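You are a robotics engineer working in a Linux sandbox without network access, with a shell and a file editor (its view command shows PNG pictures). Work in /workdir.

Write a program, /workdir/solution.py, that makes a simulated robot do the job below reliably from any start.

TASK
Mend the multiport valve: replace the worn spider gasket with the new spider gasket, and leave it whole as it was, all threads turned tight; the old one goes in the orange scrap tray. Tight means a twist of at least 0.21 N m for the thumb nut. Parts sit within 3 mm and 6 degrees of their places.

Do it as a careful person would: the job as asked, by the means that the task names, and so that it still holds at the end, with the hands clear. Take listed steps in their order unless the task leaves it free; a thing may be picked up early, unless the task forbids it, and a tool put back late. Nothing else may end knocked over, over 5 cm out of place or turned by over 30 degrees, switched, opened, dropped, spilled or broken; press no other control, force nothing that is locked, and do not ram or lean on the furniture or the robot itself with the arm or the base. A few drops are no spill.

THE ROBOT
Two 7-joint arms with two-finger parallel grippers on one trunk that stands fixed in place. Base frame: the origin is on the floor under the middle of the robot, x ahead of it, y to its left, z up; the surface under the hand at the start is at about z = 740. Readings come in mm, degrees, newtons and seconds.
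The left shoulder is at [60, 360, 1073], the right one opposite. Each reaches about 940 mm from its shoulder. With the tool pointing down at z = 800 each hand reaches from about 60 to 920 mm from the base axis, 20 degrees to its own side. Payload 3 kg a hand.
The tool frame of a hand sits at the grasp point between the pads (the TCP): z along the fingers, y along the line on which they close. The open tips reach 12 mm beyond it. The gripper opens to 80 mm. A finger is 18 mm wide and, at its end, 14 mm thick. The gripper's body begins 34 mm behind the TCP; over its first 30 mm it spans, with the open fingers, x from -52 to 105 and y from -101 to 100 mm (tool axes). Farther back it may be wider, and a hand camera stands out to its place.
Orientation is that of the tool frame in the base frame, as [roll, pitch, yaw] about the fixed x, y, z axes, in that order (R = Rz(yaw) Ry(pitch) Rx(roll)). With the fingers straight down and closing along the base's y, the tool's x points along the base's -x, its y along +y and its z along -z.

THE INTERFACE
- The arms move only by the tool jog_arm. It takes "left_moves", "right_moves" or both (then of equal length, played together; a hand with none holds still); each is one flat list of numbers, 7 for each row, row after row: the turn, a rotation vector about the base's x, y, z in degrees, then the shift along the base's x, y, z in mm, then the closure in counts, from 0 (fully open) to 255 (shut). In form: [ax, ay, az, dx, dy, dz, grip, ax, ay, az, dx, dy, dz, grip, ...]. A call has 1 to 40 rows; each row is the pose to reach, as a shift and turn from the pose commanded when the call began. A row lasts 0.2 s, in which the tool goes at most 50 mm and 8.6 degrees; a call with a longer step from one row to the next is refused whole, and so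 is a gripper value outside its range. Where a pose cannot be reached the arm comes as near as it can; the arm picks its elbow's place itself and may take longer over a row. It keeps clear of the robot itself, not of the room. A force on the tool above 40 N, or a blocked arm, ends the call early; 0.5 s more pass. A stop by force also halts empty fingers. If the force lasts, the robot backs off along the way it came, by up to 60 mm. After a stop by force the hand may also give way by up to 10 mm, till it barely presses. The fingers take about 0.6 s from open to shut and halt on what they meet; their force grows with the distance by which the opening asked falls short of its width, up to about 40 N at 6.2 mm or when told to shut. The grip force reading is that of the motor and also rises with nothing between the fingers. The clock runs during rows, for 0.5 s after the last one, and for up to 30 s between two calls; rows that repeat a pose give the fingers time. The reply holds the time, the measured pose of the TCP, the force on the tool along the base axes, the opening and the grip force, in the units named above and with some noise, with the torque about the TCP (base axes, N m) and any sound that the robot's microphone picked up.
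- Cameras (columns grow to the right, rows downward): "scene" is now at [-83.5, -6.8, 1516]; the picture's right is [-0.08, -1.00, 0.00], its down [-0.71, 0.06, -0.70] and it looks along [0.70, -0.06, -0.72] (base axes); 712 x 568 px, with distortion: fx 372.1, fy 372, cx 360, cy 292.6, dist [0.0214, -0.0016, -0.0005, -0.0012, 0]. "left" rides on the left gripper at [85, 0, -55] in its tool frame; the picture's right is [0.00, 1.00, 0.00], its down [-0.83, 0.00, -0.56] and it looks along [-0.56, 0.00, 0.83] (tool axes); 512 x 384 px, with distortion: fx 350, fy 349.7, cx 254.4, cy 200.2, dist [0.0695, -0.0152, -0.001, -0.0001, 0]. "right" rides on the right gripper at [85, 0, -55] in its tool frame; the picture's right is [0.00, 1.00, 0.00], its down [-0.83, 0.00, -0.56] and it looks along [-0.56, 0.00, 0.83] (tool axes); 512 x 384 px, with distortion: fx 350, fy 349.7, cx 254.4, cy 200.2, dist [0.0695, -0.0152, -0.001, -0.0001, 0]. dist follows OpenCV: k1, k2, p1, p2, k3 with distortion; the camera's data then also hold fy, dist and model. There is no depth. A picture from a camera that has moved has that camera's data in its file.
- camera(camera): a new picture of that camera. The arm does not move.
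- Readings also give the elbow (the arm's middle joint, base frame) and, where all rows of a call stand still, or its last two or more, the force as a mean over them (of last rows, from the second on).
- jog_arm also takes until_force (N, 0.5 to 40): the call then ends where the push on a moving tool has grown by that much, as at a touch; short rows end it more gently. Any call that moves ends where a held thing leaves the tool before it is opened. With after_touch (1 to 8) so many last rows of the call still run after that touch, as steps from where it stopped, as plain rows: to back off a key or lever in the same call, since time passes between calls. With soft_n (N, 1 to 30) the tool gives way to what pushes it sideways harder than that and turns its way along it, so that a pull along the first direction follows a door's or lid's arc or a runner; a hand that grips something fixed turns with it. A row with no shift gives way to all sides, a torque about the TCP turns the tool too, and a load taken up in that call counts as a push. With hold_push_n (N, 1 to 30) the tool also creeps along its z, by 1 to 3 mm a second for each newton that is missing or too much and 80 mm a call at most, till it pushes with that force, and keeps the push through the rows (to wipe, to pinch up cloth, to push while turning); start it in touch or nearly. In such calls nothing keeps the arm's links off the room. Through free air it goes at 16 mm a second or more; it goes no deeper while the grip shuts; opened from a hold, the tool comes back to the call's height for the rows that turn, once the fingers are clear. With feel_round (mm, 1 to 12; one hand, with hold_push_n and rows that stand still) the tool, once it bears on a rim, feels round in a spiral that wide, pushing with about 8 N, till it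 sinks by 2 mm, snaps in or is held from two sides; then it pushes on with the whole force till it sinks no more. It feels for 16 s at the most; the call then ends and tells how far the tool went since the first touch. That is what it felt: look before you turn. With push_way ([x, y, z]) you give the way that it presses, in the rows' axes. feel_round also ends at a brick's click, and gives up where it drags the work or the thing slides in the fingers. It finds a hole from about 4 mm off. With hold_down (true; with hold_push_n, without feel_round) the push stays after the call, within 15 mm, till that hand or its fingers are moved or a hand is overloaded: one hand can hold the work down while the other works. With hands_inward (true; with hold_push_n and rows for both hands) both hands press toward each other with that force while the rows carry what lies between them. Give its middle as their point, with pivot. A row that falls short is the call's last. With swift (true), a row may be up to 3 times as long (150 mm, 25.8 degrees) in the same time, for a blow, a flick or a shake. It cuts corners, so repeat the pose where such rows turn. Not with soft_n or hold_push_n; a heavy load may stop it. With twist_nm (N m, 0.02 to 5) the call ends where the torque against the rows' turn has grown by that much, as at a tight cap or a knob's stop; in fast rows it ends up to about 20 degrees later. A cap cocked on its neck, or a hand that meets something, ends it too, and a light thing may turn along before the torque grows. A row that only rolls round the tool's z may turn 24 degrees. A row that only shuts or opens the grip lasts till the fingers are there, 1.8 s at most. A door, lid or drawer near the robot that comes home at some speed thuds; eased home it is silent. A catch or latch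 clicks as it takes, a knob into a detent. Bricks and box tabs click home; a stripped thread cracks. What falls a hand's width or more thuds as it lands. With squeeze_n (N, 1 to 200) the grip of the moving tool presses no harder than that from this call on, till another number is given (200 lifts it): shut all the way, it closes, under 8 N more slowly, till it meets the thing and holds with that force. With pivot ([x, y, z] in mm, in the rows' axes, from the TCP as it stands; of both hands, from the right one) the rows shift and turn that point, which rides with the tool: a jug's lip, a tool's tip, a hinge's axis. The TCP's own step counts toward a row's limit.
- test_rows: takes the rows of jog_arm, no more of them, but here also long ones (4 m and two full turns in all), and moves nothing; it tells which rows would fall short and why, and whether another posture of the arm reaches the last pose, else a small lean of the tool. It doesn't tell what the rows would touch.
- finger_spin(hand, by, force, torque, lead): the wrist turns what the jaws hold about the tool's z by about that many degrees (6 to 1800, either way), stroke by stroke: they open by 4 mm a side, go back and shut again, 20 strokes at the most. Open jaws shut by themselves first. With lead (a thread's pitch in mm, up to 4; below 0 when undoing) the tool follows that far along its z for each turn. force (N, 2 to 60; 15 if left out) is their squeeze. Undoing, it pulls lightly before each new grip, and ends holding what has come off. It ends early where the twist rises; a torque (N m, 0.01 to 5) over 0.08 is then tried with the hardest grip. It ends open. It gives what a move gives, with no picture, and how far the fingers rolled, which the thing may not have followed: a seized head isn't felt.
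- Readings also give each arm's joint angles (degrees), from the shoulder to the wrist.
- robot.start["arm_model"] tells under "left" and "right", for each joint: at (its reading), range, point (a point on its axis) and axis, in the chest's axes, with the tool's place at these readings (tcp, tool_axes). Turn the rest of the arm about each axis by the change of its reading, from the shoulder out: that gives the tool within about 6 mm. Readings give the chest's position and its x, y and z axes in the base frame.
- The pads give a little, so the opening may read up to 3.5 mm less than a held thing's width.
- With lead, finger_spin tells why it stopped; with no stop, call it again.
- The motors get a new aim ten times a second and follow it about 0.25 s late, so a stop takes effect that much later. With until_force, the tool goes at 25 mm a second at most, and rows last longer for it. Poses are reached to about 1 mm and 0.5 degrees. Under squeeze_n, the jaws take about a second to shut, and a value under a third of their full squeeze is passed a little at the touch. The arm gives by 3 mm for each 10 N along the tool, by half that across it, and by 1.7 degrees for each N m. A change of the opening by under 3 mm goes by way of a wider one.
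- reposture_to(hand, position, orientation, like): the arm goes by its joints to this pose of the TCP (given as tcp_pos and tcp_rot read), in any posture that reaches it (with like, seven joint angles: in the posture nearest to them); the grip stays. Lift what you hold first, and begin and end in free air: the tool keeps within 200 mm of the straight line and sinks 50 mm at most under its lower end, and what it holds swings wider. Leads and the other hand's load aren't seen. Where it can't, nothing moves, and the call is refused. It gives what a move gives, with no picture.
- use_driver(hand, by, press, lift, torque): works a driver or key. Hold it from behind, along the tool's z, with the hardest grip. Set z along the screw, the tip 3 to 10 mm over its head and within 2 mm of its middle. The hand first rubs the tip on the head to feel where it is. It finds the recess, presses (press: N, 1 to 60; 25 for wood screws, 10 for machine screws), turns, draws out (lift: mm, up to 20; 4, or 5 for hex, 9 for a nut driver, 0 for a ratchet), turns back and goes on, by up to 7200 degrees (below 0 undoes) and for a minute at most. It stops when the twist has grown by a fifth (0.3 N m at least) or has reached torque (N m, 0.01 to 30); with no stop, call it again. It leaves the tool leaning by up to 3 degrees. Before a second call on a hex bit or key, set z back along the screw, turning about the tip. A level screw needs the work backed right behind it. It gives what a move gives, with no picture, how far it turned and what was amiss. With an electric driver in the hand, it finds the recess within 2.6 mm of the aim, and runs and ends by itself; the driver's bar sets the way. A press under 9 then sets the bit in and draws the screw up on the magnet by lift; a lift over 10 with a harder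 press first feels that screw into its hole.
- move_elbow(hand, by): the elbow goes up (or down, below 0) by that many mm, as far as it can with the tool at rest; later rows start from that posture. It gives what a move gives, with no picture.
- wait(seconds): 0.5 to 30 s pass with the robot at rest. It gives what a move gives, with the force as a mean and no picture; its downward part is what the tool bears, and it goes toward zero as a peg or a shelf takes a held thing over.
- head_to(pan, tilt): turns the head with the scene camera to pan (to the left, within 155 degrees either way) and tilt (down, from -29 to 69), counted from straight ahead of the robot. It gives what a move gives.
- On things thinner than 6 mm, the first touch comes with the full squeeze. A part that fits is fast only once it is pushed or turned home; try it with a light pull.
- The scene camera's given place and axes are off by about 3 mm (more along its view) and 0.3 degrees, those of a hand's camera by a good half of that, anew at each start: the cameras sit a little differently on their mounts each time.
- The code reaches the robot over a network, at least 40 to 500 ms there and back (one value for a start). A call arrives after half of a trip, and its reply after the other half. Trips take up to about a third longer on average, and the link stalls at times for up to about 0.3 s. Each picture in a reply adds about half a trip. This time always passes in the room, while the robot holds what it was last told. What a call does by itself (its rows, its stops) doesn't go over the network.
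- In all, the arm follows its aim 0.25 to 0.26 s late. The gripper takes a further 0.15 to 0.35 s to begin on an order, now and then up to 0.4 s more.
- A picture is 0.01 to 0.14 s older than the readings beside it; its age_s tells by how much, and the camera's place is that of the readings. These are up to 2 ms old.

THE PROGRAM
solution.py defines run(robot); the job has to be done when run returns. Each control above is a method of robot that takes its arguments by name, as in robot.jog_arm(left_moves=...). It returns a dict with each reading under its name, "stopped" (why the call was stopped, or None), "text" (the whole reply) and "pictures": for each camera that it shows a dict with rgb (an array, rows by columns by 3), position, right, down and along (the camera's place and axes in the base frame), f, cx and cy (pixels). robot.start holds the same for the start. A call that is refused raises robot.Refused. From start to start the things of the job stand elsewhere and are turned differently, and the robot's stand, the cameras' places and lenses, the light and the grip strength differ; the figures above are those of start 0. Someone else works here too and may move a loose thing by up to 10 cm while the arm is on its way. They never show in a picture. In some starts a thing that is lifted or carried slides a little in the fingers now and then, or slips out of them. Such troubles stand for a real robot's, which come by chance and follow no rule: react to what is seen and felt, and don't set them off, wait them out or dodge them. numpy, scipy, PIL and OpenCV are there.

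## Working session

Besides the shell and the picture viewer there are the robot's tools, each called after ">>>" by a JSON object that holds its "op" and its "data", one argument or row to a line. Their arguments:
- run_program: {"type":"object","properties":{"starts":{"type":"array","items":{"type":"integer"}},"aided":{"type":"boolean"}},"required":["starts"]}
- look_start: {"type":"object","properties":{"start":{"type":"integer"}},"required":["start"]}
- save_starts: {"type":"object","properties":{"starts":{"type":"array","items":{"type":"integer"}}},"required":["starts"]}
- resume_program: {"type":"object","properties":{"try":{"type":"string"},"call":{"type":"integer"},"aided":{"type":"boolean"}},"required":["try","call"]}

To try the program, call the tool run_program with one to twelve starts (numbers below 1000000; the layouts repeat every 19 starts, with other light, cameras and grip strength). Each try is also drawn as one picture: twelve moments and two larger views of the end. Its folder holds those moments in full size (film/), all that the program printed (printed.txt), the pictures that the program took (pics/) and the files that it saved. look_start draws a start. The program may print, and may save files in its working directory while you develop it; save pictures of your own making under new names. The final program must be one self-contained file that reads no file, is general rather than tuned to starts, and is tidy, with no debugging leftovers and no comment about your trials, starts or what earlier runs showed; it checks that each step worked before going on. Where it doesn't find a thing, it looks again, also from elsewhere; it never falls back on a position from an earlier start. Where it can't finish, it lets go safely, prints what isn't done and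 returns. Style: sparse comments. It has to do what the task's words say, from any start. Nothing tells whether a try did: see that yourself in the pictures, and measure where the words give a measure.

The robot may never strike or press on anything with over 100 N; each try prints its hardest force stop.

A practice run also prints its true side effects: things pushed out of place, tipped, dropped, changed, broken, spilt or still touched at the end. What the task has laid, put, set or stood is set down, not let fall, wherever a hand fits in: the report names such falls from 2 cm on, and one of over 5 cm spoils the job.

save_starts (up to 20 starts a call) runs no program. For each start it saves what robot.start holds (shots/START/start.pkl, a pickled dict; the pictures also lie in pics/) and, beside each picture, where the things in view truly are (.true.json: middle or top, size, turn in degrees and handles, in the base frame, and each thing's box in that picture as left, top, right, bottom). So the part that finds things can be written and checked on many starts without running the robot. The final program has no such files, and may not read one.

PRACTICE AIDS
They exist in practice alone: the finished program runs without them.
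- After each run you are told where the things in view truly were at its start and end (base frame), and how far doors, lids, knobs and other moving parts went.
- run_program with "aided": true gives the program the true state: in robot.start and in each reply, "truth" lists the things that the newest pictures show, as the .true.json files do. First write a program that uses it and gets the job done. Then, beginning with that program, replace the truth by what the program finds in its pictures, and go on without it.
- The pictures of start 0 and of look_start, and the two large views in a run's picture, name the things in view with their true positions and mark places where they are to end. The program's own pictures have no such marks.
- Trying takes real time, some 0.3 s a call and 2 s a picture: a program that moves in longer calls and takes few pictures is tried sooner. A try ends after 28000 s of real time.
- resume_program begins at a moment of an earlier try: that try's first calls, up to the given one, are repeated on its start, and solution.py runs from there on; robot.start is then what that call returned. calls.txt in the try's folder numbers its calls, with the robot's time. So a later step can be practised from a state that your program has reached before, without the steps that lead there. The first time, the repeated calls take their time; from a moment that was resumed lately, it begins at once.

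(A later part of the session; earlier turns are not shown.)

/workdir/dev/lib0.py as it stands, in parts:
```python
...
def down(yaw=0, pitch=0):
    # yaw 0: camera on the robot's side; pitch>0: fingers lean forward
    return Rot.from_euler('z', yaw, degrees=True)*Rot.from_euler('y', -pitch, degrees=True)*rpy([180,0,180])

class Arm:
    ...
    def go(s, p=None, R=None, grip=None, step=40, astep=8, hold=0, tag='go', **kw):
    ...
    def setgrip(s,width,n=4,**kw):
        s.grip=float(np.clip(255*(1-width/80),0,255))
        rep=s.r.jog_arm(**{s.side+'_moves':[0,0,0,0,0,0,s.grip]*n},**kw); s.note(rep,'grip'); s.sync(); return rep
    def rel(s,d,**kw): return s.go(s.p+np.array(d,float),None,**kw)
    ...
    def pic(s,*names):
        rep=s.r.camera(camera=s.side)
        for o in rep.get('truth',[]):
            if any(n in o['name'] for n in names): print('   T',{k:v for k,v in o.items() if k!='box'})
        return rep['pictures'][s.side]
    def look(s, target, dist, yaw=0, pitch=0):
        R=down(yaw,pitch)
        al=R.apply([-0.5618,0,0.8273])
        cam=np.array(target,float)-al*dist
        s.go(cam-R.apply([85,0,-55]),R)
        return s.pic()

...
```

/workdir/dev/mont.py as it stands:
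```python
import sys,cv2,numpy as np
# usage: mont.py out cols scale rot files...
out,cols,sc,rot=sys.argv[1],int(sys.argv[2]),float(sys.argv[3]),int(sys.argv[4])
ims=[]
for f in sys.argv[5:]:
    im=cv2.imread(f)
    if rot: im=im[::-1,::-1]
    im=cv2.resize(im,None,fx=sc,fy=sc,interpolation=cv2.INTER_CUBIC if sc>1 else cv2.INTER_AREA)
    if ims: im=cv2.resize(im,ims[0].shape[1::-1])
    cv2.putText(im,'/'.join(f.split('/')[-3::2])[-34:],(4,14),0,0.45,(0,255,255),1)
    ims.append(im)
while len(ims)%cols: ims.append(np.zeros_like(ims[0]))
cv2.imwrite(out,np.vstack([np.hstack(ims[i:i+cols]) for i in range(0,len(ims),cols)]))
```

```bash
cd /workdir; d=$(ls -d runs/* | tail -1); ls $d; cat $d/log.txt | cut -c1-200 | grep -v "^go" | tail -60
```

```text
calls.txt
film
film.png
log.txt
pics
printed.txt
solution.py
roll t 179.3 p [627.0, -185.1, 930.5] r [-179.8, -0.2, -144.8] F [-0.6, 0.0, -0.5] M [-0.02, -0.04, 0.0] w 28.1 g 40.0 
     >> stopped in row 5 (right hand): the force on the tool changed by as much as was asked; the commanded pose now lies on the row's line, as far along as the tool got
grip t 185.3 p [572.6, -400.5, 774.5] r [-179.9, 0.3, 179.5] F [0.5, -0.1, 0.0] M [0.05, -0.01, 0.03] w 45.1 g 0.1 
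   T {'name': 'thumb nut', 'centre': [772.0, -110.0, 853.0], 'size': [30.0, 30.0, 34.0], 'yaw': -90.0, 'tilt': 0, 'foot_top_z': [836.0, 870.0]}
   T {'name': 'thumb nut', 'centre': [627.0, -35.0, 853.0], 'size': [30.0, 30.0, 34.0], 'yaw': -90.0, 'tilt': 0, 'foot_top_z': [836.0, 870.0]}
   T {'name': 'thumb nut', 'centre': [572.0, -400.0, 757.0], 'size': [30.0, 30.0, 34.0], 'yaw': 42.0, 'tilt': 0, 'foot_top_z': [740.0, 774.0]}
roll t 190.5 p [772.2, -109.5, 930.6] r [179.8, -0.4, 118.1] F [0.3, -0.2, 0.8] M [0.02, 0.0, 0.02] w 40.9 g 0.1 
rows t 195.9 p [772.0, -110.0, 867.5] r [-179.9, 0.2, 58.6] F [-4.5, 0.0, -1.1] M [0.03, -0.05, 0.03] w 28.9 g 39.5 
rows t 200.2 p [772.8, -109.6, 868.5] r [-179.9, 0.3, 117.7] F [0.4, 0.3, 0.6] M [0.0, -0.03, 0.01] w 40.7 g 0.0 
rows t 204.2 p [772.0, -109.8, 869.3] r [-179.9, 0.1, 58.4] F [-0.2, -0.3, 3.1] M [0.0, 0.01, 0.01] w 28.9 g 40.4 
rows t 207.8 p [772.7, -109.7, 868.3] r [180.0, 0.1, 118.1] F [-0.2, -0.7, -0.8] M [-0.01, -0.01, 0.03] w 40.8 g 0.1 
rows t 211.8 p [772.0, -110.3, 869.6] r [180.0, 0.2, 58.5] F [-6.8, -4.1, 1.7] M [0.06, -0.14, 0.03] w 28.6 g 40.2 
rows t 215.9 p [773.1, -109.3, 870.1] r [-180.0, 0.4, 117.7] F [0.9, 0.5, 0.1] M [-0.02, 0.01, 0.04] w 40.9 g 0.0 
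rows t 219.7 p [771.7, -110.4, 870.6] r [-179.8, 0.3, 58.5] F [-6.5, -3.6, 0.7] M [0.07, -0.06, 0.03] w 28.8 g 39.8 
rows t 223.9 p [772.6, -110.1, 870.9] r [179.9, 0.0, 117.8] F [1.6, -0.6, -0.4] M [0.02, 0.02, 0.01] w 40.6 g 0.1 
rows t 227.9 p [771.5, -110.7, 872.0] r [-179.8, 0.4, 58.6] F [-5.5, -1.7, -0.6] M [0.04, -0.06, -0.03] w 28.9 g 40.0 
rows t 232.0 p [772.0, -110.3, 871.7] r [179.9, 0.2, 118.0] F [-0.3, 0.3, 0.2] M [0.07, -0.01, -0.01] w 40.8 g 0.0 
rows t 236.0 p [772.3, -109.7, 872.6] r [-179.9, 0.1, 58.8] F [-4.9, -0.8, -0.2] M [0.03, 0.04, -0.01] w 28.8 g 39.8 
rows t 242.0 p [772.0, -109.3, 872.6] r [-179.9, 0.3, 118.1] F [0.3, 0.6, -0.9] M [0.0, -0.02, -0.01] w 40.6 g 0.1 
rows t 246.1 p [772.1, -109.6, 873.8] r [-179.9, 0.1, 58.4] F [0.4, -0.5, -0.1] M [0.02, -0.02, -0.01] w 28.9 g 40.2 
rows t 252.1 p [773.0, -108.9, 874.0] r [-179.9, 0.3, 117.7] F [0.4, 0.2, 0.4] M [0.0, 0.0, 0.0] w 40.5 g 0.0 
rows t 256.3 p [772.3, -110.2, 874.2] r [179.9, 0.3, 58.5] F [0.1, -0.2, 0.0] M [-0.04, 0.04, 0.04] w 28.8 g 40.0 
roll t 262.2 p [772.4, -109.6, 930.5] r [-179.9, 0.1, -142.3] F [-0.5, -0.3, 0.2] M [-0.02, 0.0, 0.04] w 28.8 g 40.4 
     >> stopped in row 6 (right hand): the force on the tool changed by as much as was asked; the commanded pose now lies on the row's line, as far along as the tool got
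grip t 270.1 p [570.0, -600.4, 770.5] r [179.9, 0.2, 179.2] F [-0.1, -0.7, -0.3] M [-0.01, -0.02, 0.02] w 44.8 g 0.1 
roll t 276.4 p [628.8, -34.1, 930.1] r [179.9, -0.3, 132.3] F [-0.6, -0.4, -0.1] M [0.02, -0.03, 0.0] w 40.6 g 0.0 
rows t 281.9 p [626.9, -36.0, 870.0] r [180.0, 0.3, 73.3] F [-3.7, -0.8, 2.8] M [0.01, 0.02, 0.01] w 28.2 g 40.0 
rows t 285.9 p [627.4, -35.7, 869.8] r [-180.0, -0.1, 132.2] F [-0.4, 0.3, 0.6] M [0.02, 0.01, 0.0] w 41.0 g 0.0 
rows t 289.7 p [627.0, -35.3, 871.1] r [-180.0, 0.1, 73.0] F [-2.2, -0.4, 1.7] M [0.05, 0.04, 0.01] w 28.1 g 40.0 
rows t 293.7 p [627.2, -35.5, 870.4] r [180.0, -0.1, 132.6] F [0.6, -0.3, 0.2] M [-0.01, -0.02, 0.03] w 41.2 g 0.1 
rows t 297.7 p [627.1, -35.3, 871.3] r [-179.9, 0.0, 72.8] F [0.3, 0.2, 0.4] M [-0.01, 0.0, 0.02] w 28.2 g 40.3 
rows t 301.4 p [627.3, -35.5, 871.6] r [-179.7, 0.2, 132.5] F [0.4, -0.4, 0.3] M [0.03, -0.01, -0.01] w 41.5 g 0.1 
rows t 305.4 p [627.2, -34.9, 872.6] r [-179.9, 0.0, 73.0] F [1.9, 2.8, -0.5] M [0.02, 0.04, 0.0] w 28.2 g 40.2 
rows t 309.2 p [626.7, -35.2, 871.8] r [179.9, 0.3, 132.4] F [-0.8, 0.0, 0.0] M [-0.01, 0.01, 0.01] w 41.1 g 0.1 
rows t 313.1 p [627.2, -35.2, 873.5] r [-180.0, 0.3, 72.8] F [-2.4, -1.1, 2.8] M [-0.11, -0.3, 0.04] w 28.0 g 39.9 
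rows t 317.4 p [626.5, -35.6, 873.3] r [-180.0, 0.3, 132.1] F [0.4, 0.0, -0.1] M [0.02, -0.05, 0.0] w 41.2 g 0.1 
rows t 321.4 p [627.0, -35.0, 874.7] r [179.9, 0.4, 72.9] F [-0.5, -0.5, 3.0] M [-0.02, 0.03, -0.01] w 28.1 g 40.3 
rows t 327.4 p [626.2, -35.6, 873.8] r [-180.0, 0.0, 132.3] F [0.1, -0.3, 0.0] M [-0.02, 0.0, 0.01] w 41.5 g 0.0 
rows t 331.4 p [627.1, -35.1, 875.1] r [179.9, 0.3, 72.9] F [0.1, 0.7, -1.5] M [0.01, 0.06, 0.01] w 28.3 g 40.1 
rows t 338.1 p [626.5, -35.6, 875.1] r [179.8, 0.2, 132.3] F [-0.7, 0.0, -0.1] M [0.04, -0.09, 0.0] w 41.1 g 0.1 
rows t 342.2 p [626.9, -35.7, 875.6] r [-179.8, 0.0, 72.8] F [0.1, 1.2, -0.6] M [0.04, -0.06, 0.04] w 28.4 g 40.1 
roll t 347.9 p [627.1, -35.7, 930.7] r [-179.9, 0.2, -121.8] F [-0.6, 0.5, -0.1] M [0.01, 0.01, 0.02] w 28.1 g 40.2 
     >> stopped in row 4 (right hand): the force on the tool changed by as much as was asked; the commanded pose now lies on the row's line, as far along as the tool got
grip t 355.9 p [620.3, -649.1, 775.8] r [-180.0, 0.2, 179.3] F [-0.1, -0.2, 0.5] M [-0.02, -0.01, 0.0] w 45.0 g 0.1 
   T {'name': 'valve rotor', 'centre': [680.0, -110.0, 849.0], 'size': [126.0, 126.0, 84.0], 'yaw': -90.0, 'tilt': 0, 'foot_top_z': [807.0, 891.0]}
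   T {'name': 'valve cover', 'centre': [696.0, -110.0, 851.0], 'size': [187.0, 177.0, 47.0], 'yaw': -90.0, 'tilt': 0, 'foot_top_z': [828.0, 875.0]}
   T {'name': 'thumb nut', 'centre': [570.0, -600.0, 757.0], 'size': [30.0, 30.0, 34.0], 'yaw': -88.0, 'tilt': 0, 'foot_top_z': [740.0, 774.0]}
   T {'name': 'thumb nut', 'centre': [620.0, -649.0, 757.0], 'size': [30.0, 30.0, 34.0], 'yaw': -105.0, 'tilt': 0, 'foot_top_z': [740.0, 774.0]}
   T {'name': 'thumb nut', 'centre': [572.0, -400.0, 757.0], 'size': [30.0, 30.0, 34.0], 'yaw': 42.0, 'tilt': 0, 'foot_top_z': [740.0, 774.0]}
grip t 366.0 p [680.2, -108.5, 869.6] r [179.8, 0.1, 179.9] F [0.6, 0.0, -1.0] M [0.05, 0.03, 0.06] w 43.4 g 39.9 
   T {'name': 'valve rotor', 'centre': [680.0, -109.0, 849.0], 'size': [126.0, 126.0, 84.0], 'yaw': -90.0, 'tilt': 0, 'foot_top_z': [807.0, 891.0]}
   T {'name': 'valve cover', 'centre': [697.0, -109.0, 860.0], 'size': [187.0, 177.0, 47.0], 'yaw': -90.0, 'tilt': 0, 'foot_top_z': [837.0, 884.0]}
   T {'name': 'valve rotor', 'centre': [680.0, -109.0, 849.0], 'size': [126.0, 126.0, 84.0], 'yaw': -90.0, 'tilt': 0, 'foot_top_z': [807.0, 891.0]}
   T {'name': 'valve cover', 'centre': [698.0, -108.0, 921.0], 'size': [187.0, 177.0, 47.0], 'yaw': -90.0, 'tilt': 0, 'foot_top_z': [897.0, 944.0]}
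```

```bash
cd /workdir; d=runs/006_start0; grep "^go" $d/log.txt | tail -4; f=($d/pics/*right.png); python3 dev/mont.py dev/m.png 2 1.5 1 ${f[@]: -4}; tail -1 $d/calls.txt
```

```text
go t 361.5 p [679.5, -111.8, 951.4] r [-179.8, -0.3, -180.0] F [-0.1, 0.1, 0.1] M [0.0, 0.0, -0.01] w 60.7 g 0.1 
go t 364.1 p [680.2, -108.4, 869.7] r [179.8, 0.1, 179.9] F [0.0, -0.6, 0.2] M [0.01, 0.0, 0.0] w 60.7 g 0.0 
go t 368.2 p [680.8, -108.4, 878.7] r [179.8, 0.0, 179.9] F [-1.0, -2.7, -2.5] M [-0.03, 0.02, -0.01] w 43.4 g 40.1 
go t 371.8 p [681.6, -108.1, 939.0] r [179.8, 0.1, 179.9] F [-0.1, -0.1, -1.6] M [-0.01, 0.02, 0.0] w 43.4 g 39.7 
124 372.1 s camera
```

View /workdir/dev/m.png

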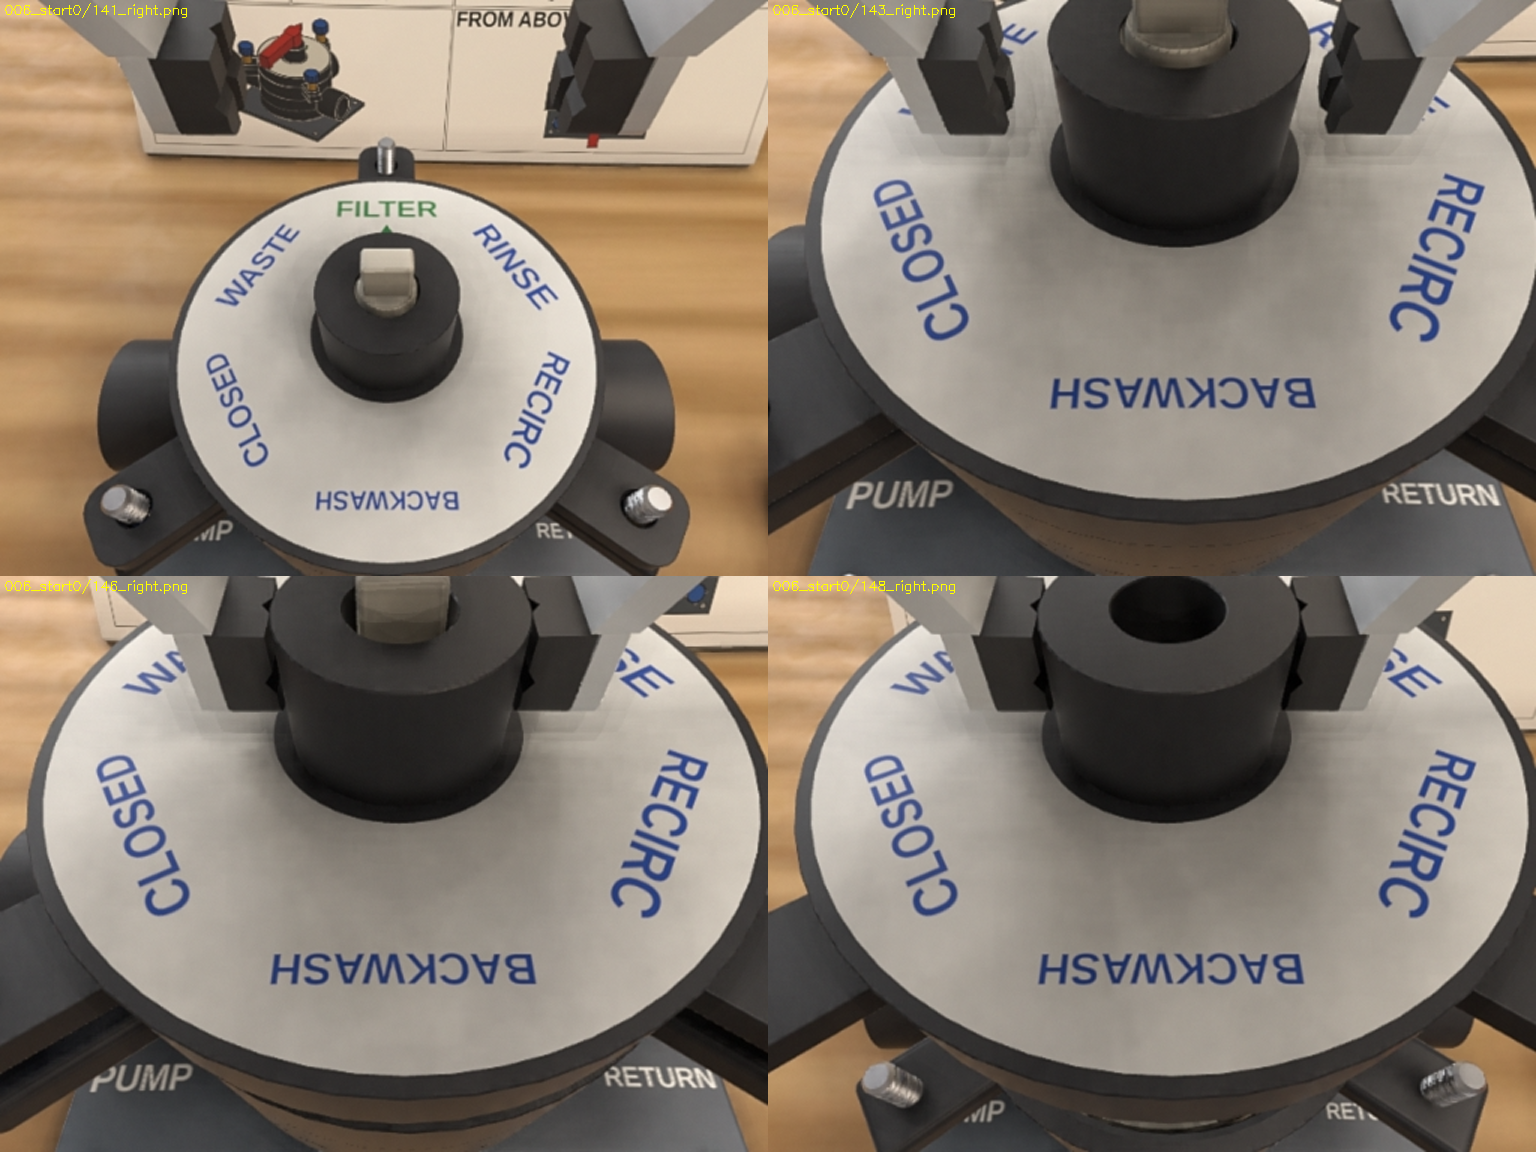

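View /workdir/runs/006_start0/film.png

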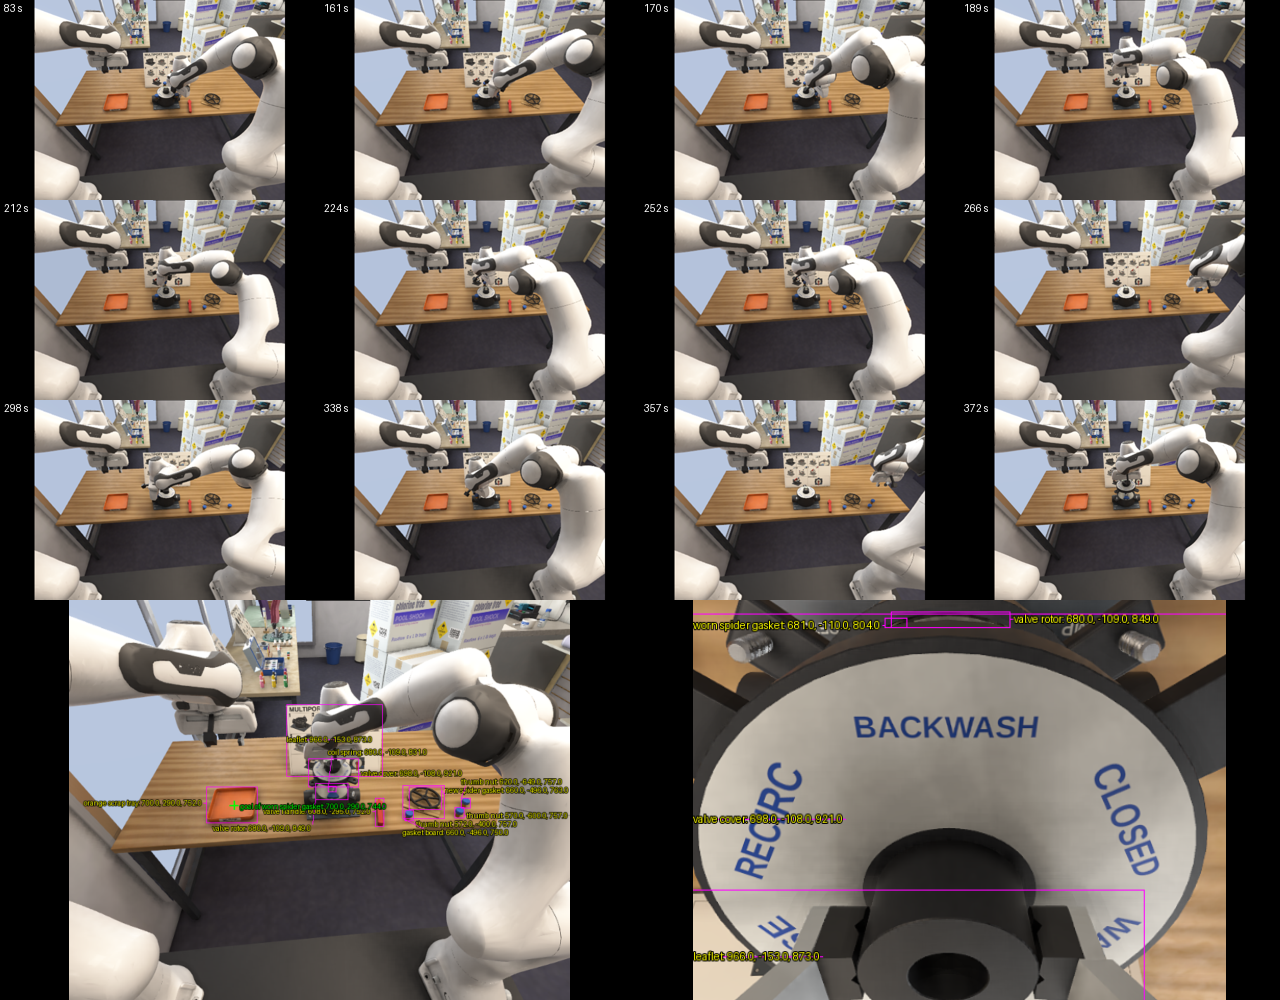

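```bash
cd /workdir; cat > dev/e3.py <<'EOF'
def run(robot):
    a=Arm(robot,'right'); a.grip=255
    a.go([640,98,940],down(0),step=25)
    a.go([640,98,790],step=25)
    a.rel([0,0,-14],step=2,until_force=4)
    a.setgrip(70,1)
    a.go([640,98,950]); a.pic('cover')
    a.setgrip(80,1)
    a.look([680,-110,830],220,0,0); a.pic('rotor','spring','worn')
    a.look([680,-110,830],220,0,-30)
    a.look([680,-110,850],180,0,20)
    a.go([680,-110,930],down(0),grip=170)
    a.go([680,-110,882],down(0),step=15,hold=3); a.pic()
    a.setgrip(0,1)
    a.rel([0,0,10],step=3,hold=4)
    a.rel([0,0,50],step=6,hold=4); a.pic('rotor','spring','worn')
    a.go([810,-350,940],down(0),step=25)
    a.go([810,-350,825],step=25)
    a.rel([0,0,-20],step=2,until_force=4)
    a.setgrip(50,1)
    a.go([810,-350,950]); a.pic('rotor','spring')
    a.setgrip(80,1)
    a.look([680,-110,805],200,0,0); a.pic('worn')
    a.look([680,-110,805],200,0,-30)
    a.look([680,-110,805],150,0,-15)
    a.look([680,-110,805],170,70,10)
EOF
cat dev/lib0.py dev/e3.py > solution.py
```

```text
(no output)
```

>>> {"op": "resume_program", "data": {
  "try": "006_start0",
  "call": 124,
  "aided": true
}}

```text
start 0: the program ran to its end; ended at 419 s after 37 calls; force stops 0; side effects: none; picture: runs/007_start0/film.png
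truly, at the start (base frame, mm): new spider gasket middle [660.0, -496.0, 763.0], turned -120.0 degrees; valve cover middle [696.0, -110.0, 851.0], turned -90.0 degrees; valve handle middle [644.0, -110.0, 887.0], turned -90.0 degrees; thumb nut middle [772.0, -110.0, 853.0], turned -90.0 degrees; thumb nut middle [627.0, -35.0, 853.0], turned -90.0 degrees; thumb nut middle [627.0, -185.0, 853.0], turned -90.0 degrees; scrap top [700.0, 290.0, 744.0], turned -90.0 degrees; orange scrap tray middle [700.0, 290.0, 752.0], turned -90.0 degrees; gasket board middle [660.0, -496.0, 750.0], turned -120.0 degrees
truly, at the end (base frame, mm): new spider gasket middle [660.0, -496.0, 763.0], turned -120.0 degrees; valve rotor middle [812.0, -349.0, 782.0], turned -91.0 degrees; coil spring middle [812.0, -349.0, 764.0], turned -90.0 degrees; valve cover middle [656.0, 98.0, 763.0], turned -90.0 degrees; valve handle middle [608.0, -295.0, 752.0], turned -100.0 degrees; thumb nut middle [570.0, -600.0, 757.0], turned -85.0 degrees; thumb nut middle [620.0, -648.0, 757.0], turned -105.0 degrees; thumb nut middle [572.0, -401.0, 757.0], turned 42.0 degrees; worn spider gasket middle [681.0, -110.0, 804.0], turned -90.0 degrees; scrap top [700.0, 290.0, 744.0], turned -90.0 degrees; leaflet middle [971.0, -152.0, 873.0], turned -90.0 degrees; orange scrap tray middle [700.0, 290.0, 752.0], turned -90.0 degrees; gasket board middle [660.0, -496.0, 750.0], turned -120.0 degrees
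```

```bash
cd /workdir; d=$(ls -d runs/* | tail -1); cat $d/log.txt | cut -c1-160 | grep -v -A0 "^go.*g 0.[01] $" | tail -60;  ls $d/pics/*right.png; tail -1 $d/calls.txt
```

```text
go t 373.9 p [643.4, 81.6, 940.3] r [179.9, 0.1, -179.7] F [0.2, -0.3, -1.9] M [-0.04, 0.02, -0.01] w 43.8 g 39.8 
     >> right hand out of reach, approached as far as the arm can: row 9 (row 9: the arm would meet the other arm; short by 18.0 mm and 0.0 degrees)
go t 376.6 p [639.4, 96.6, 790.3] r [179.9, 0.2, -179.7] F [-0.1, 0.0, -0.9] M [-0.06, -0.01, 0.02] w 43.8 g 39.7 
go t 378.7 p [639.7, 97.5, 780.0] r [179.9, 0.3, -179.7] F [0.3, 0.1, 0.6] M [0.01, 0.07, 0.03] w 43.8 g 40.9 STOP
     >> stopped in row 7 (right hand): the force on the tool changed by as much as was asked; the commanded pose now lies on the row's line, as far along as the
grip t 379.9 p [638.7, 97.7, 779.9] r [179.9, -0.2, -179.7] F [-0.1, 0.4, 0.2] M [-0.03, -0.02, -0.03] w 69.7 g 0.1 
--
     >> right hand out of reach, approached as far as the arm can: row 3 (row 3: the arm would meet the other arm; short by 22.0 mm and 0.0 degrees)
   T {'name': 'valve cover', 'centre': [656.0, 98.0, 763.0], 'size': [187.0, 177.0, 47.0], 'yaw': -90.0, 'tilt': 0, 'foot_top_z': [740.0, 787.0]}
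grip t 382.5 p [638.8, 97.3, 859.6] r [179.9, -0.2, -179.7] F [-0.3, 0.6, 0.2] M [0.01, -0.03, -0.03] w 79.7 g 0.0 
--
   T {'name': 'valve rotor', 'centre': [680.0, -109.0, 849.0], 'size': [126.0, 126.0, 84.0], 'yaw': -90.0, 'tilt': 0, 'foot_top_z': [807.0, 891.0]}
   T {'name': 'coil spring', 'centre': [680.0, -109.0, 831.0], 'size': [31.0, 31.0, 24.0], 'yaw': -90.0, 'tilt': 0, 'foot_top_z': [819.0, 843.0]}
   T {'name': 'worn spider gasket', 'centre': [681.0, -110.0, 804.0], 'size': [124.0, 124.0, 7.0], 'yaw': -90.0, 'tilt': 0, 'foot_top_z': [800.0, 807.0]}
go t 386.3 p [706.2, -110.4, 958.9] r [-179.9, -28.5, 179.9] F [-0.3, 0.3, 0.5] M [0.0, 0.0, 0.01] w 79.7 g 0.2 
     >> right hand out of reach, approached as far as the arm can: row 4 (row 4: the arm is stretched; short by 3.0 mm and 1.0 degrees)
--
grip t 393.9 p [678.7, -111.2, 882.5] r [180.0, 0.2, -179.9] F [1.0, 1.5, 1.3] M [-0.01, -0.04, -0.02] w 16.9 g 40.3 
go t 396.1 p [679.6, -110.9, 891.9] r [-180.0, 0.0, -179.9] F [-0.7, 0.0, -2.2] M [0.01, 0.03, -0.01] w 16.9 g 40.2 
go t 399.3 p [680.1, -109.9, 942.6] r [-180.0, 0.1, -179.9] F [-0.2, -0.3, -0.6] M [-0.01, 0.03, 0.02] w 16.9 g 39.9 
   T {'name': 'valve rotor', 'centre': [682.0, -110.0, 909.0], 'size': [126.0, 126.0, 84.0], 'yaw': -90.0, 'tilt': 0, 'foot_top_z': [867.0, 951.0]}
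   T {'name': 'coil spring', 'centre': [682.0, -110.0, 891.0], 'size': [31.0, 31.0, 24.0], 'yaw': -90.0, 'tilt': 0, 'foot_top_z': [879.0, 903.0]}
   T {'name': 'worn spider gasket', 'centre': [681.0, -110.0, 804.0], 'size': [124.0, 124.0, 7.0], 'yaw': -90.0, 'tilt': 0, 'foot_top_z': [800.0, 807.0]}
go t 402.3 p [809.8, -351.5, 938.9] r [179.8, -0.1, 179.6] F [-0.1, 0.0, -1.9] M [0.01, -0.02, 0.0] w 16.9 g 39.8 
go t 404.0 p [810.9, -349.3, 826.1] r [179.9, 0.0, 179.7] F [1.6, -0.5, -1.9] M [0.02, 0.01, -0.01] w 16.9 g 39.6 
go t 406.2 p [809.9, -348.7, 815.4] r [180.0, 0.1, 179.7] F [0.0, 0.7, -0.7] M [0.06, -0.07, -0.03] w 16.9 g 39.6 STOP
     >> stopped in row 8 (right hand): the force on the tool changed by as much as was asked; the commanded pose now lies on the row's line, as far along as the
grip t 407.4 p [809.9, -348.7, 815.5] r [180.0, 0.0, 179.7] F [-0.4, -1.0, -0.5] M [0.03, 0.0, 0.04] w 50.0 g 0.1 
--
   T {'name': 'valve rotor', 'centre': [812.0, -349.0, 782.0], 'size': [126.0, 126.0, 84.0], 'yaw': -91.0, 'tilt': 0, 'foot_top_z': [740.0, 823.0]}
   T {'name': 'coil spring', 'centre': [812.0, -349.0, 764.0], 'size': [31.0, 31.0, 24.0], 'yaw': -90.0, 'tilt': 0, 'foot_top_z': [752.0, 776.0]}
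grip t 410.2 p [810.4, -351.2, 950.1] r [180.0, 0.1, 179.7] F [-0.2, -1.1, -0.1] M [-0.02, 0.02, 0.0] w 79.6 g 0.1 
--
   T {'name': 'worn spider gasket', 'centre': [681.0, -110.0, 804.0], 'size': [124.0, 124.0, 7.0], 'yaw': -90.0, 'tilt': 0, 'foot_top_z': [800.0, 807.0]}
runs/007_start0/pics/157_right.png
runs/007_start0/pics/160_right.png
runs/007_start0/pics/161_right.png
runs/007_start0/pics/163_right.png
runs/007_start0/pics/165_right.png
runs/007_start0/pics/169_right.png
runs/007_start0/pics/173_right.png
runs/007_start0/pics/179_right.png
runs/007_start0/pics/182_right.png
runs/007_start0/pics/183_right.png
runs/007_start0/pics/186_right.png
runs/007_start0/pics/188_right.png
runs/007_start0/pics/190_right.png
161 419.4 s camera
```

```bash
cd /workdir; d=runs/007_start0/pics;  python3 dev/mont.py dev/m.png 2 1.9 1 $d/{160,163,165,169}_right.png; python3 dev/mont.py dev/m2.png 2 1.9 1 $d/{182,186,188,190}_right.png
```

```text
(no output)
```

View /workdir/dev/m.png

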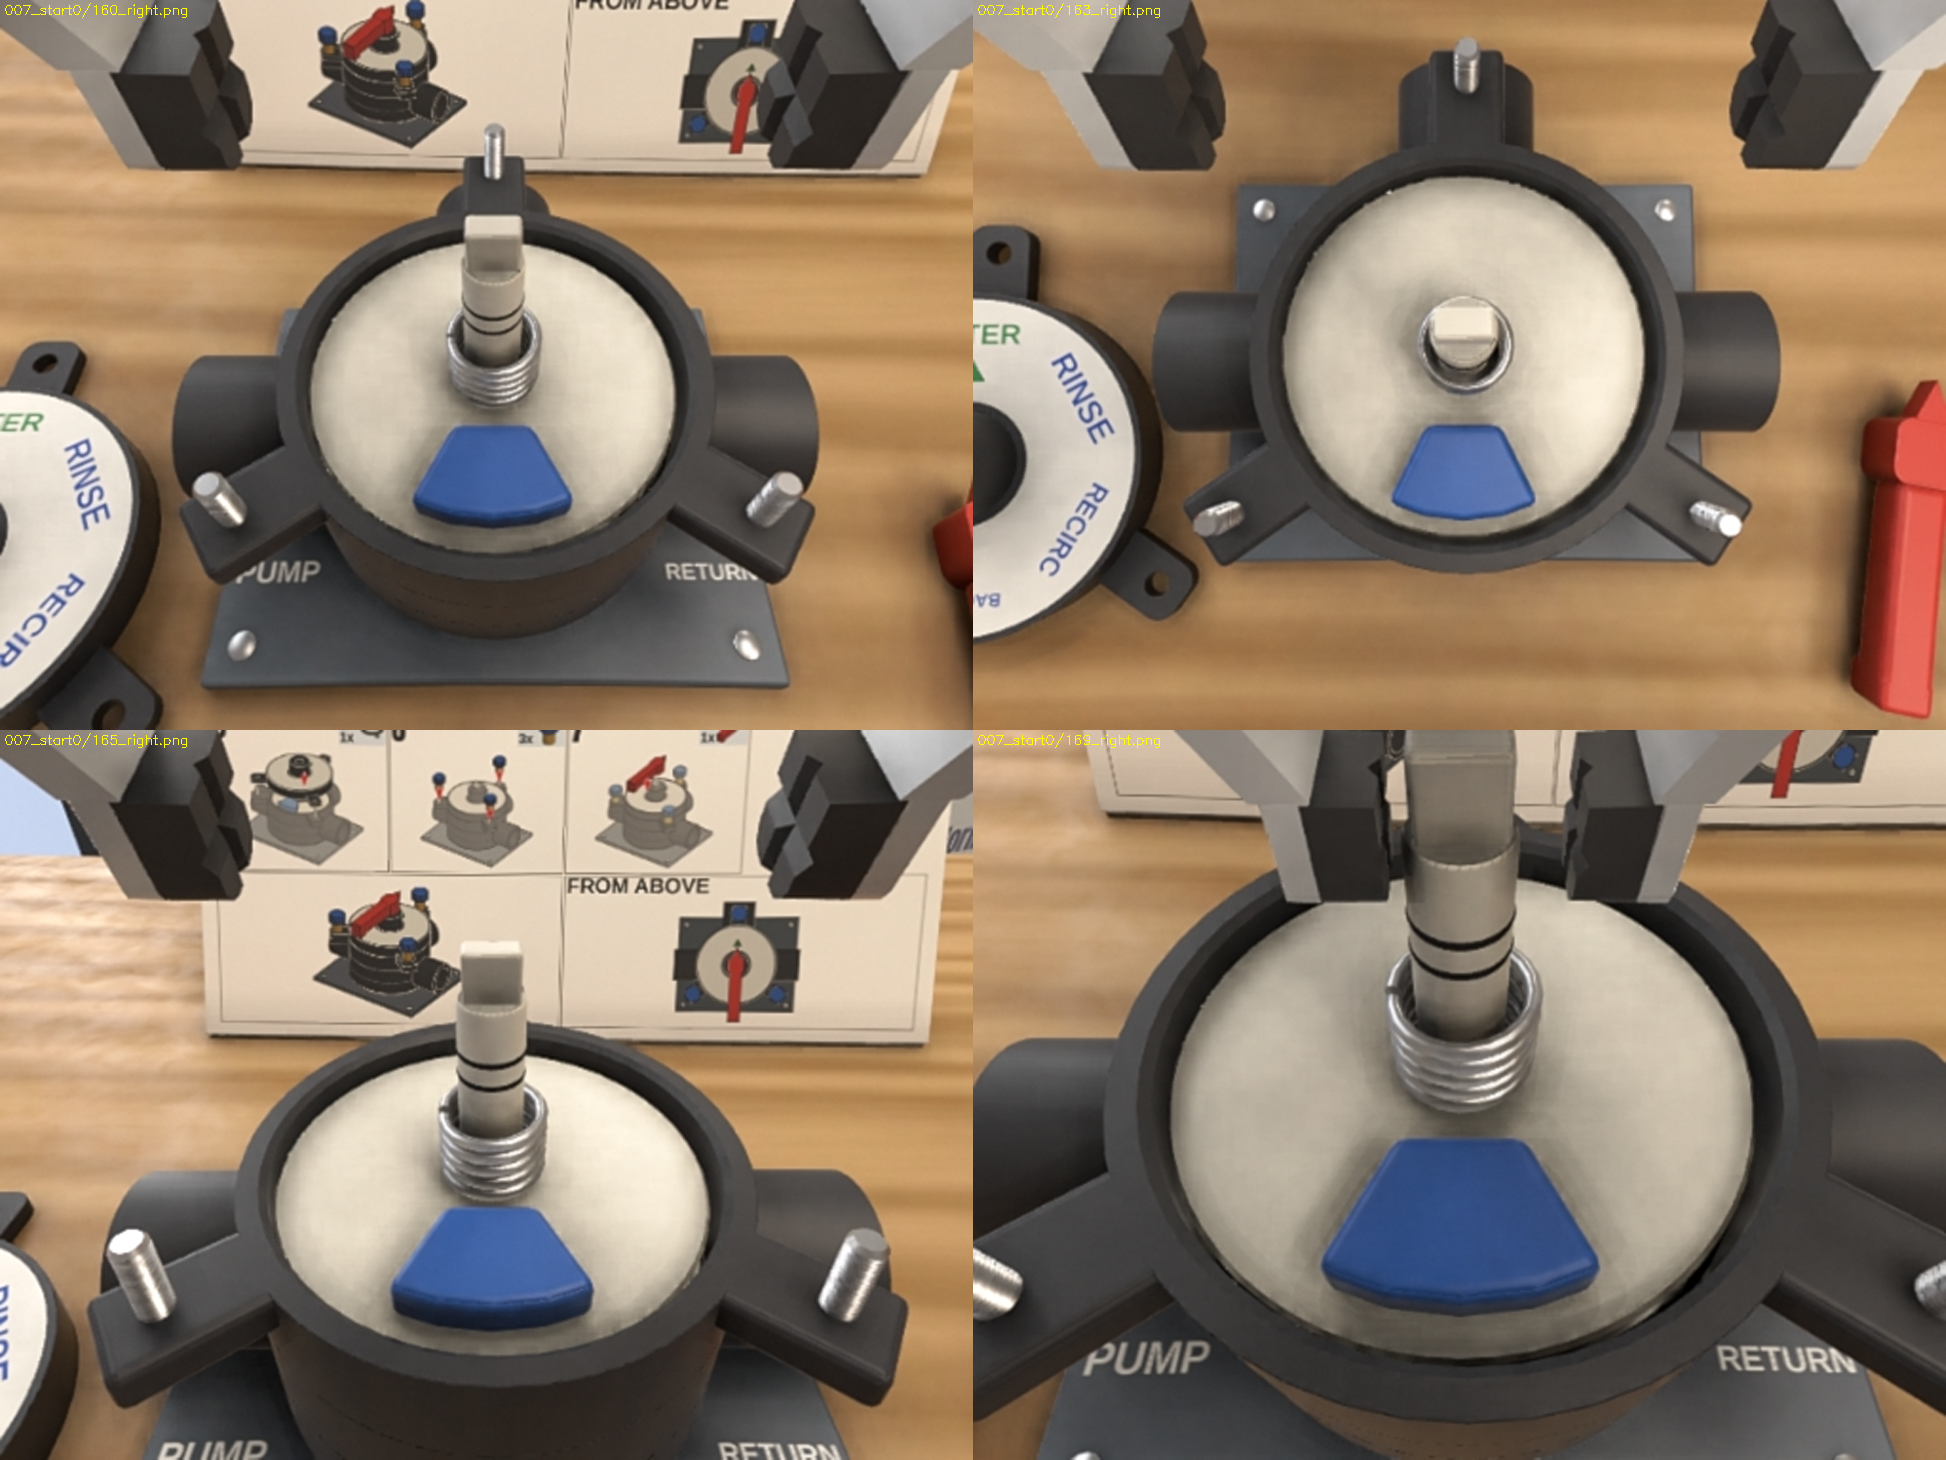

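View /workdir/dev/m2.png

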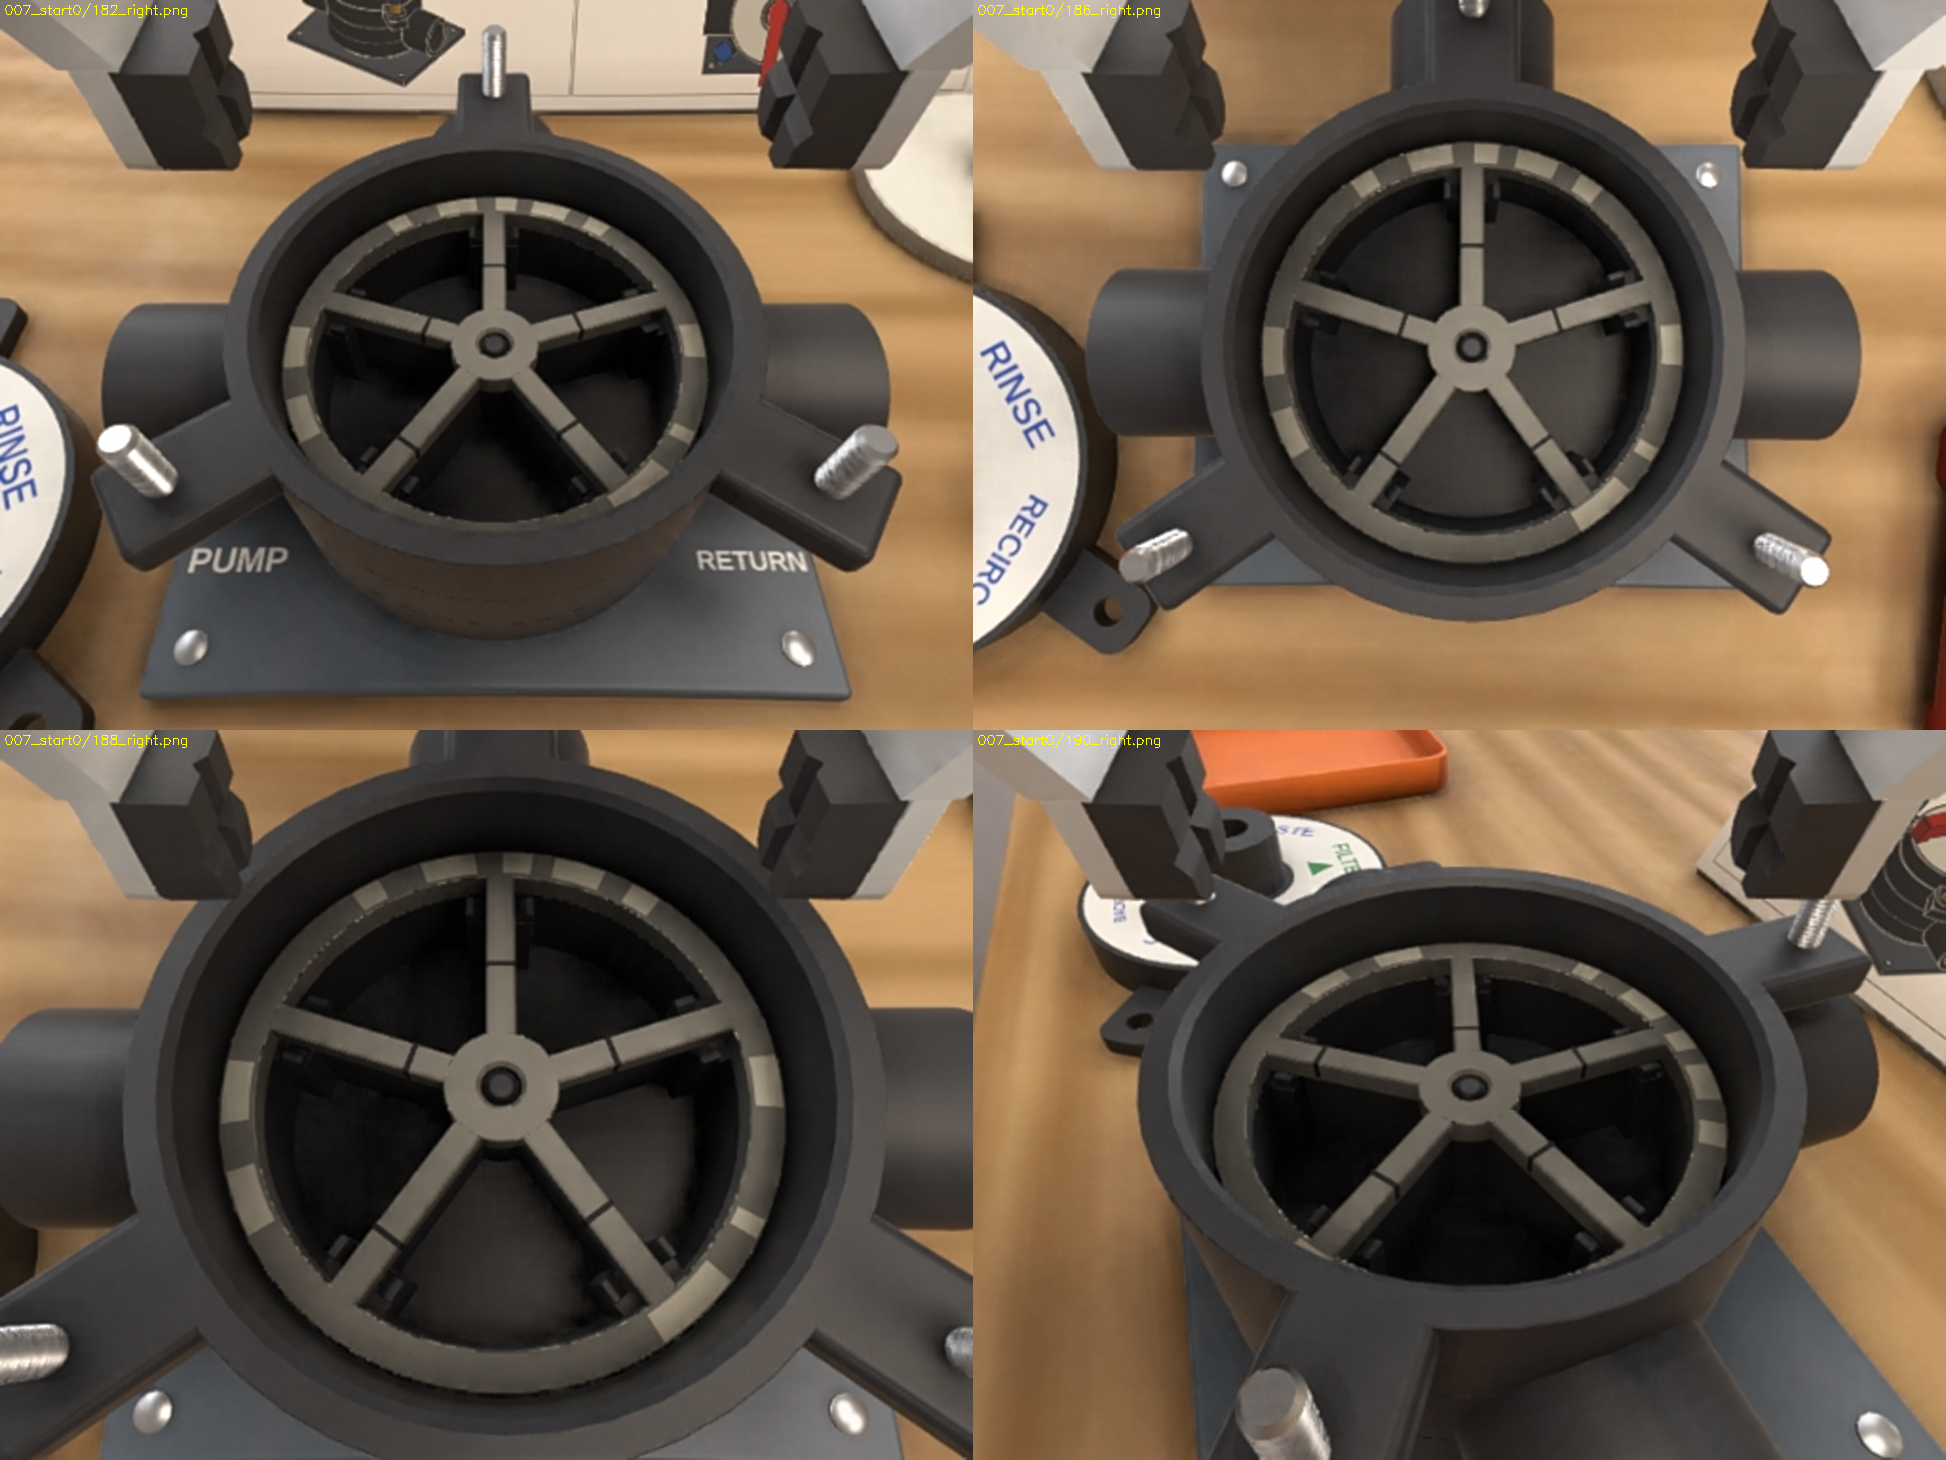

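```bash
cd /workdir; cat > dev/e4.py <<'EOF'
def run(robot):
    a=Arm(robot,'right'); b=Arm(robot,'left')
    b.go([480,150,1050],down(0))
    T=np.array([480,150,1075.])
    a.look(T,330,90,56)
    b.go(None,down(90)); a.pic()
    b.go(None,down(-90)); b.setgrip(30,2); a.pic()
    b.go(None,down(-45)); b.setgrip(80,2)
    a.look(T+[0,0,-25],150,90,60)
    b.go(None,down(-90)); b.setgrip(10,2); a.pic()
    b.go(None,down(0),hold=3); a.pic()
EOF
cat dev/lib0.py dev/e4.py > solution.py
```

```text
(no output)
```

>>> {"op": "run_program", "data": {
  "starts": [0],
  "aided": true
}}

```text
start 0: the program ran to its end; ended at 28 s after 17 calls; force stops 1, the hardest at 40 N; side effects: none; picture: runs/008_start0/film.png
truly, at the start (base frame, mm): new spider gasket middle [660.0, -496.0, 763.0], turned -120.0 degrees; valve cover middle [696.0, -110.0, 851.0], turned -90.0 degrees; valve handle middle [644.0, -110.0, 887.0], turned -90.0 degrees; thumb nut middle [772.0, -110.0, 853.0], turned -90.0 degrees; thumb nut middle [627.0, -35.0, 853.0], turned -90.0 degrees; thumb nut middle [627.0, -185.0, 853.0], turned -90.0 degrees; scrap top [700.0, 290.0, 744.0], turned -90.0 degrees; orange scrap tray middle [700.0, 290.0, 752.0], turned -90.0 degrees; gasket board middle [660.0, -496.0, 750.0], turned -120.0 degrees
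truly, at the end (base frame, mm): new spider gasket middle [660.0, -496.0, 763.0], turned -120.0 degrees; valve cover middle [696.0, -110.0, 851.0], turned -90.0 degrees; valve handle middle [644.0, -110.0, 887.0], turned -90.0 degrees; thumb nut middle [772.0, -110.0, 853.0], turned -90.0 degrees; thumb nut middle [627.0, -35.0, 853.0], turned -90.0 degrees; thumb nut middle [627.0, -185.0, 853.0], turned -90.0 degrees; scrap top [700.0, 290.0, 744.0], turned -90.0 degrees; orange scrap tray middle [700.0, 290.0, 752.0], turned -90.0 degrees
```

```bash
cd /workdir; d=$(ls -d runs/* | tail -1); cat $d/log.txt | cut -c1-160 | grep -B1 ">>"; f=($d/pics/*right.png); python3 dev/mont.py dev/m.png 3 1.3 1 ${f[@]:1}; echo ${f[@]}
```

```text
go t 11.2 p [480.2, 151.0, 1050.8] r [-179.9, -0.2, -34.5] F [0.4, 0.7, 0.3] M [0.03, 0.0, 0.05] w 79.9 g 0.1 
     >> left hand out of reach, approached as far as the arm can: row 8 (row 8: joint 2, 7 at its end (1 is at the shoulder); short by 1.0 mm and 7.0 degrees)
--
go t 14.5 p [480.0, 151.8, 1050.3] r [-179.9, -0.2, -34.5] F [0.7, -0.6, -0.1] M [-0.03, 0.0, -0.02] w 30.0 g 0.1 
     >> left hand out of reach, approached as far as the arm can: row 1 (row 1: joint 2, 7 at its end (1 is at the shoulder); short by 1.0 mm and 8.0 degrees)
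--
go t 20.4 p [480.1, 56.5, 1088.5] r [179.5, 58.7, -89.3] F [-0.9, -0.2, 0.6] M [0.02, -0.06, -0.05] w 80.0 g 0.0 STOP
     >> stopped in row 5 (right hand): the force on the tool passed its limit at 40 N (the readings are from after the stop) (hand on the other arm); the comman
go t 21.4 p [481.0, 159.0, 1049.6] r [-179.7, -0.1, -33.6] F [0.5, 0.5, 1.0] M [0.03, 0.01, -0.01] w 80.0 g 0.0 
     >> left hand out of reach, approached as far as the arm can: row 1 (row 1: joint 2, 7 at its end (1 is at the shoulder); short by 1.0 mm and 7.0 degrees)
runs/008_start0/pics/000_right.png runs/008_start0/pics/003_right.png runs/008_start0/pics/006_right.png runs/008_start0/pics/010_right.png runs/008_start0/pics/015_right.png runs/008_start0/pics/018_right.png runs/008_start0/pics/021_right.png
```

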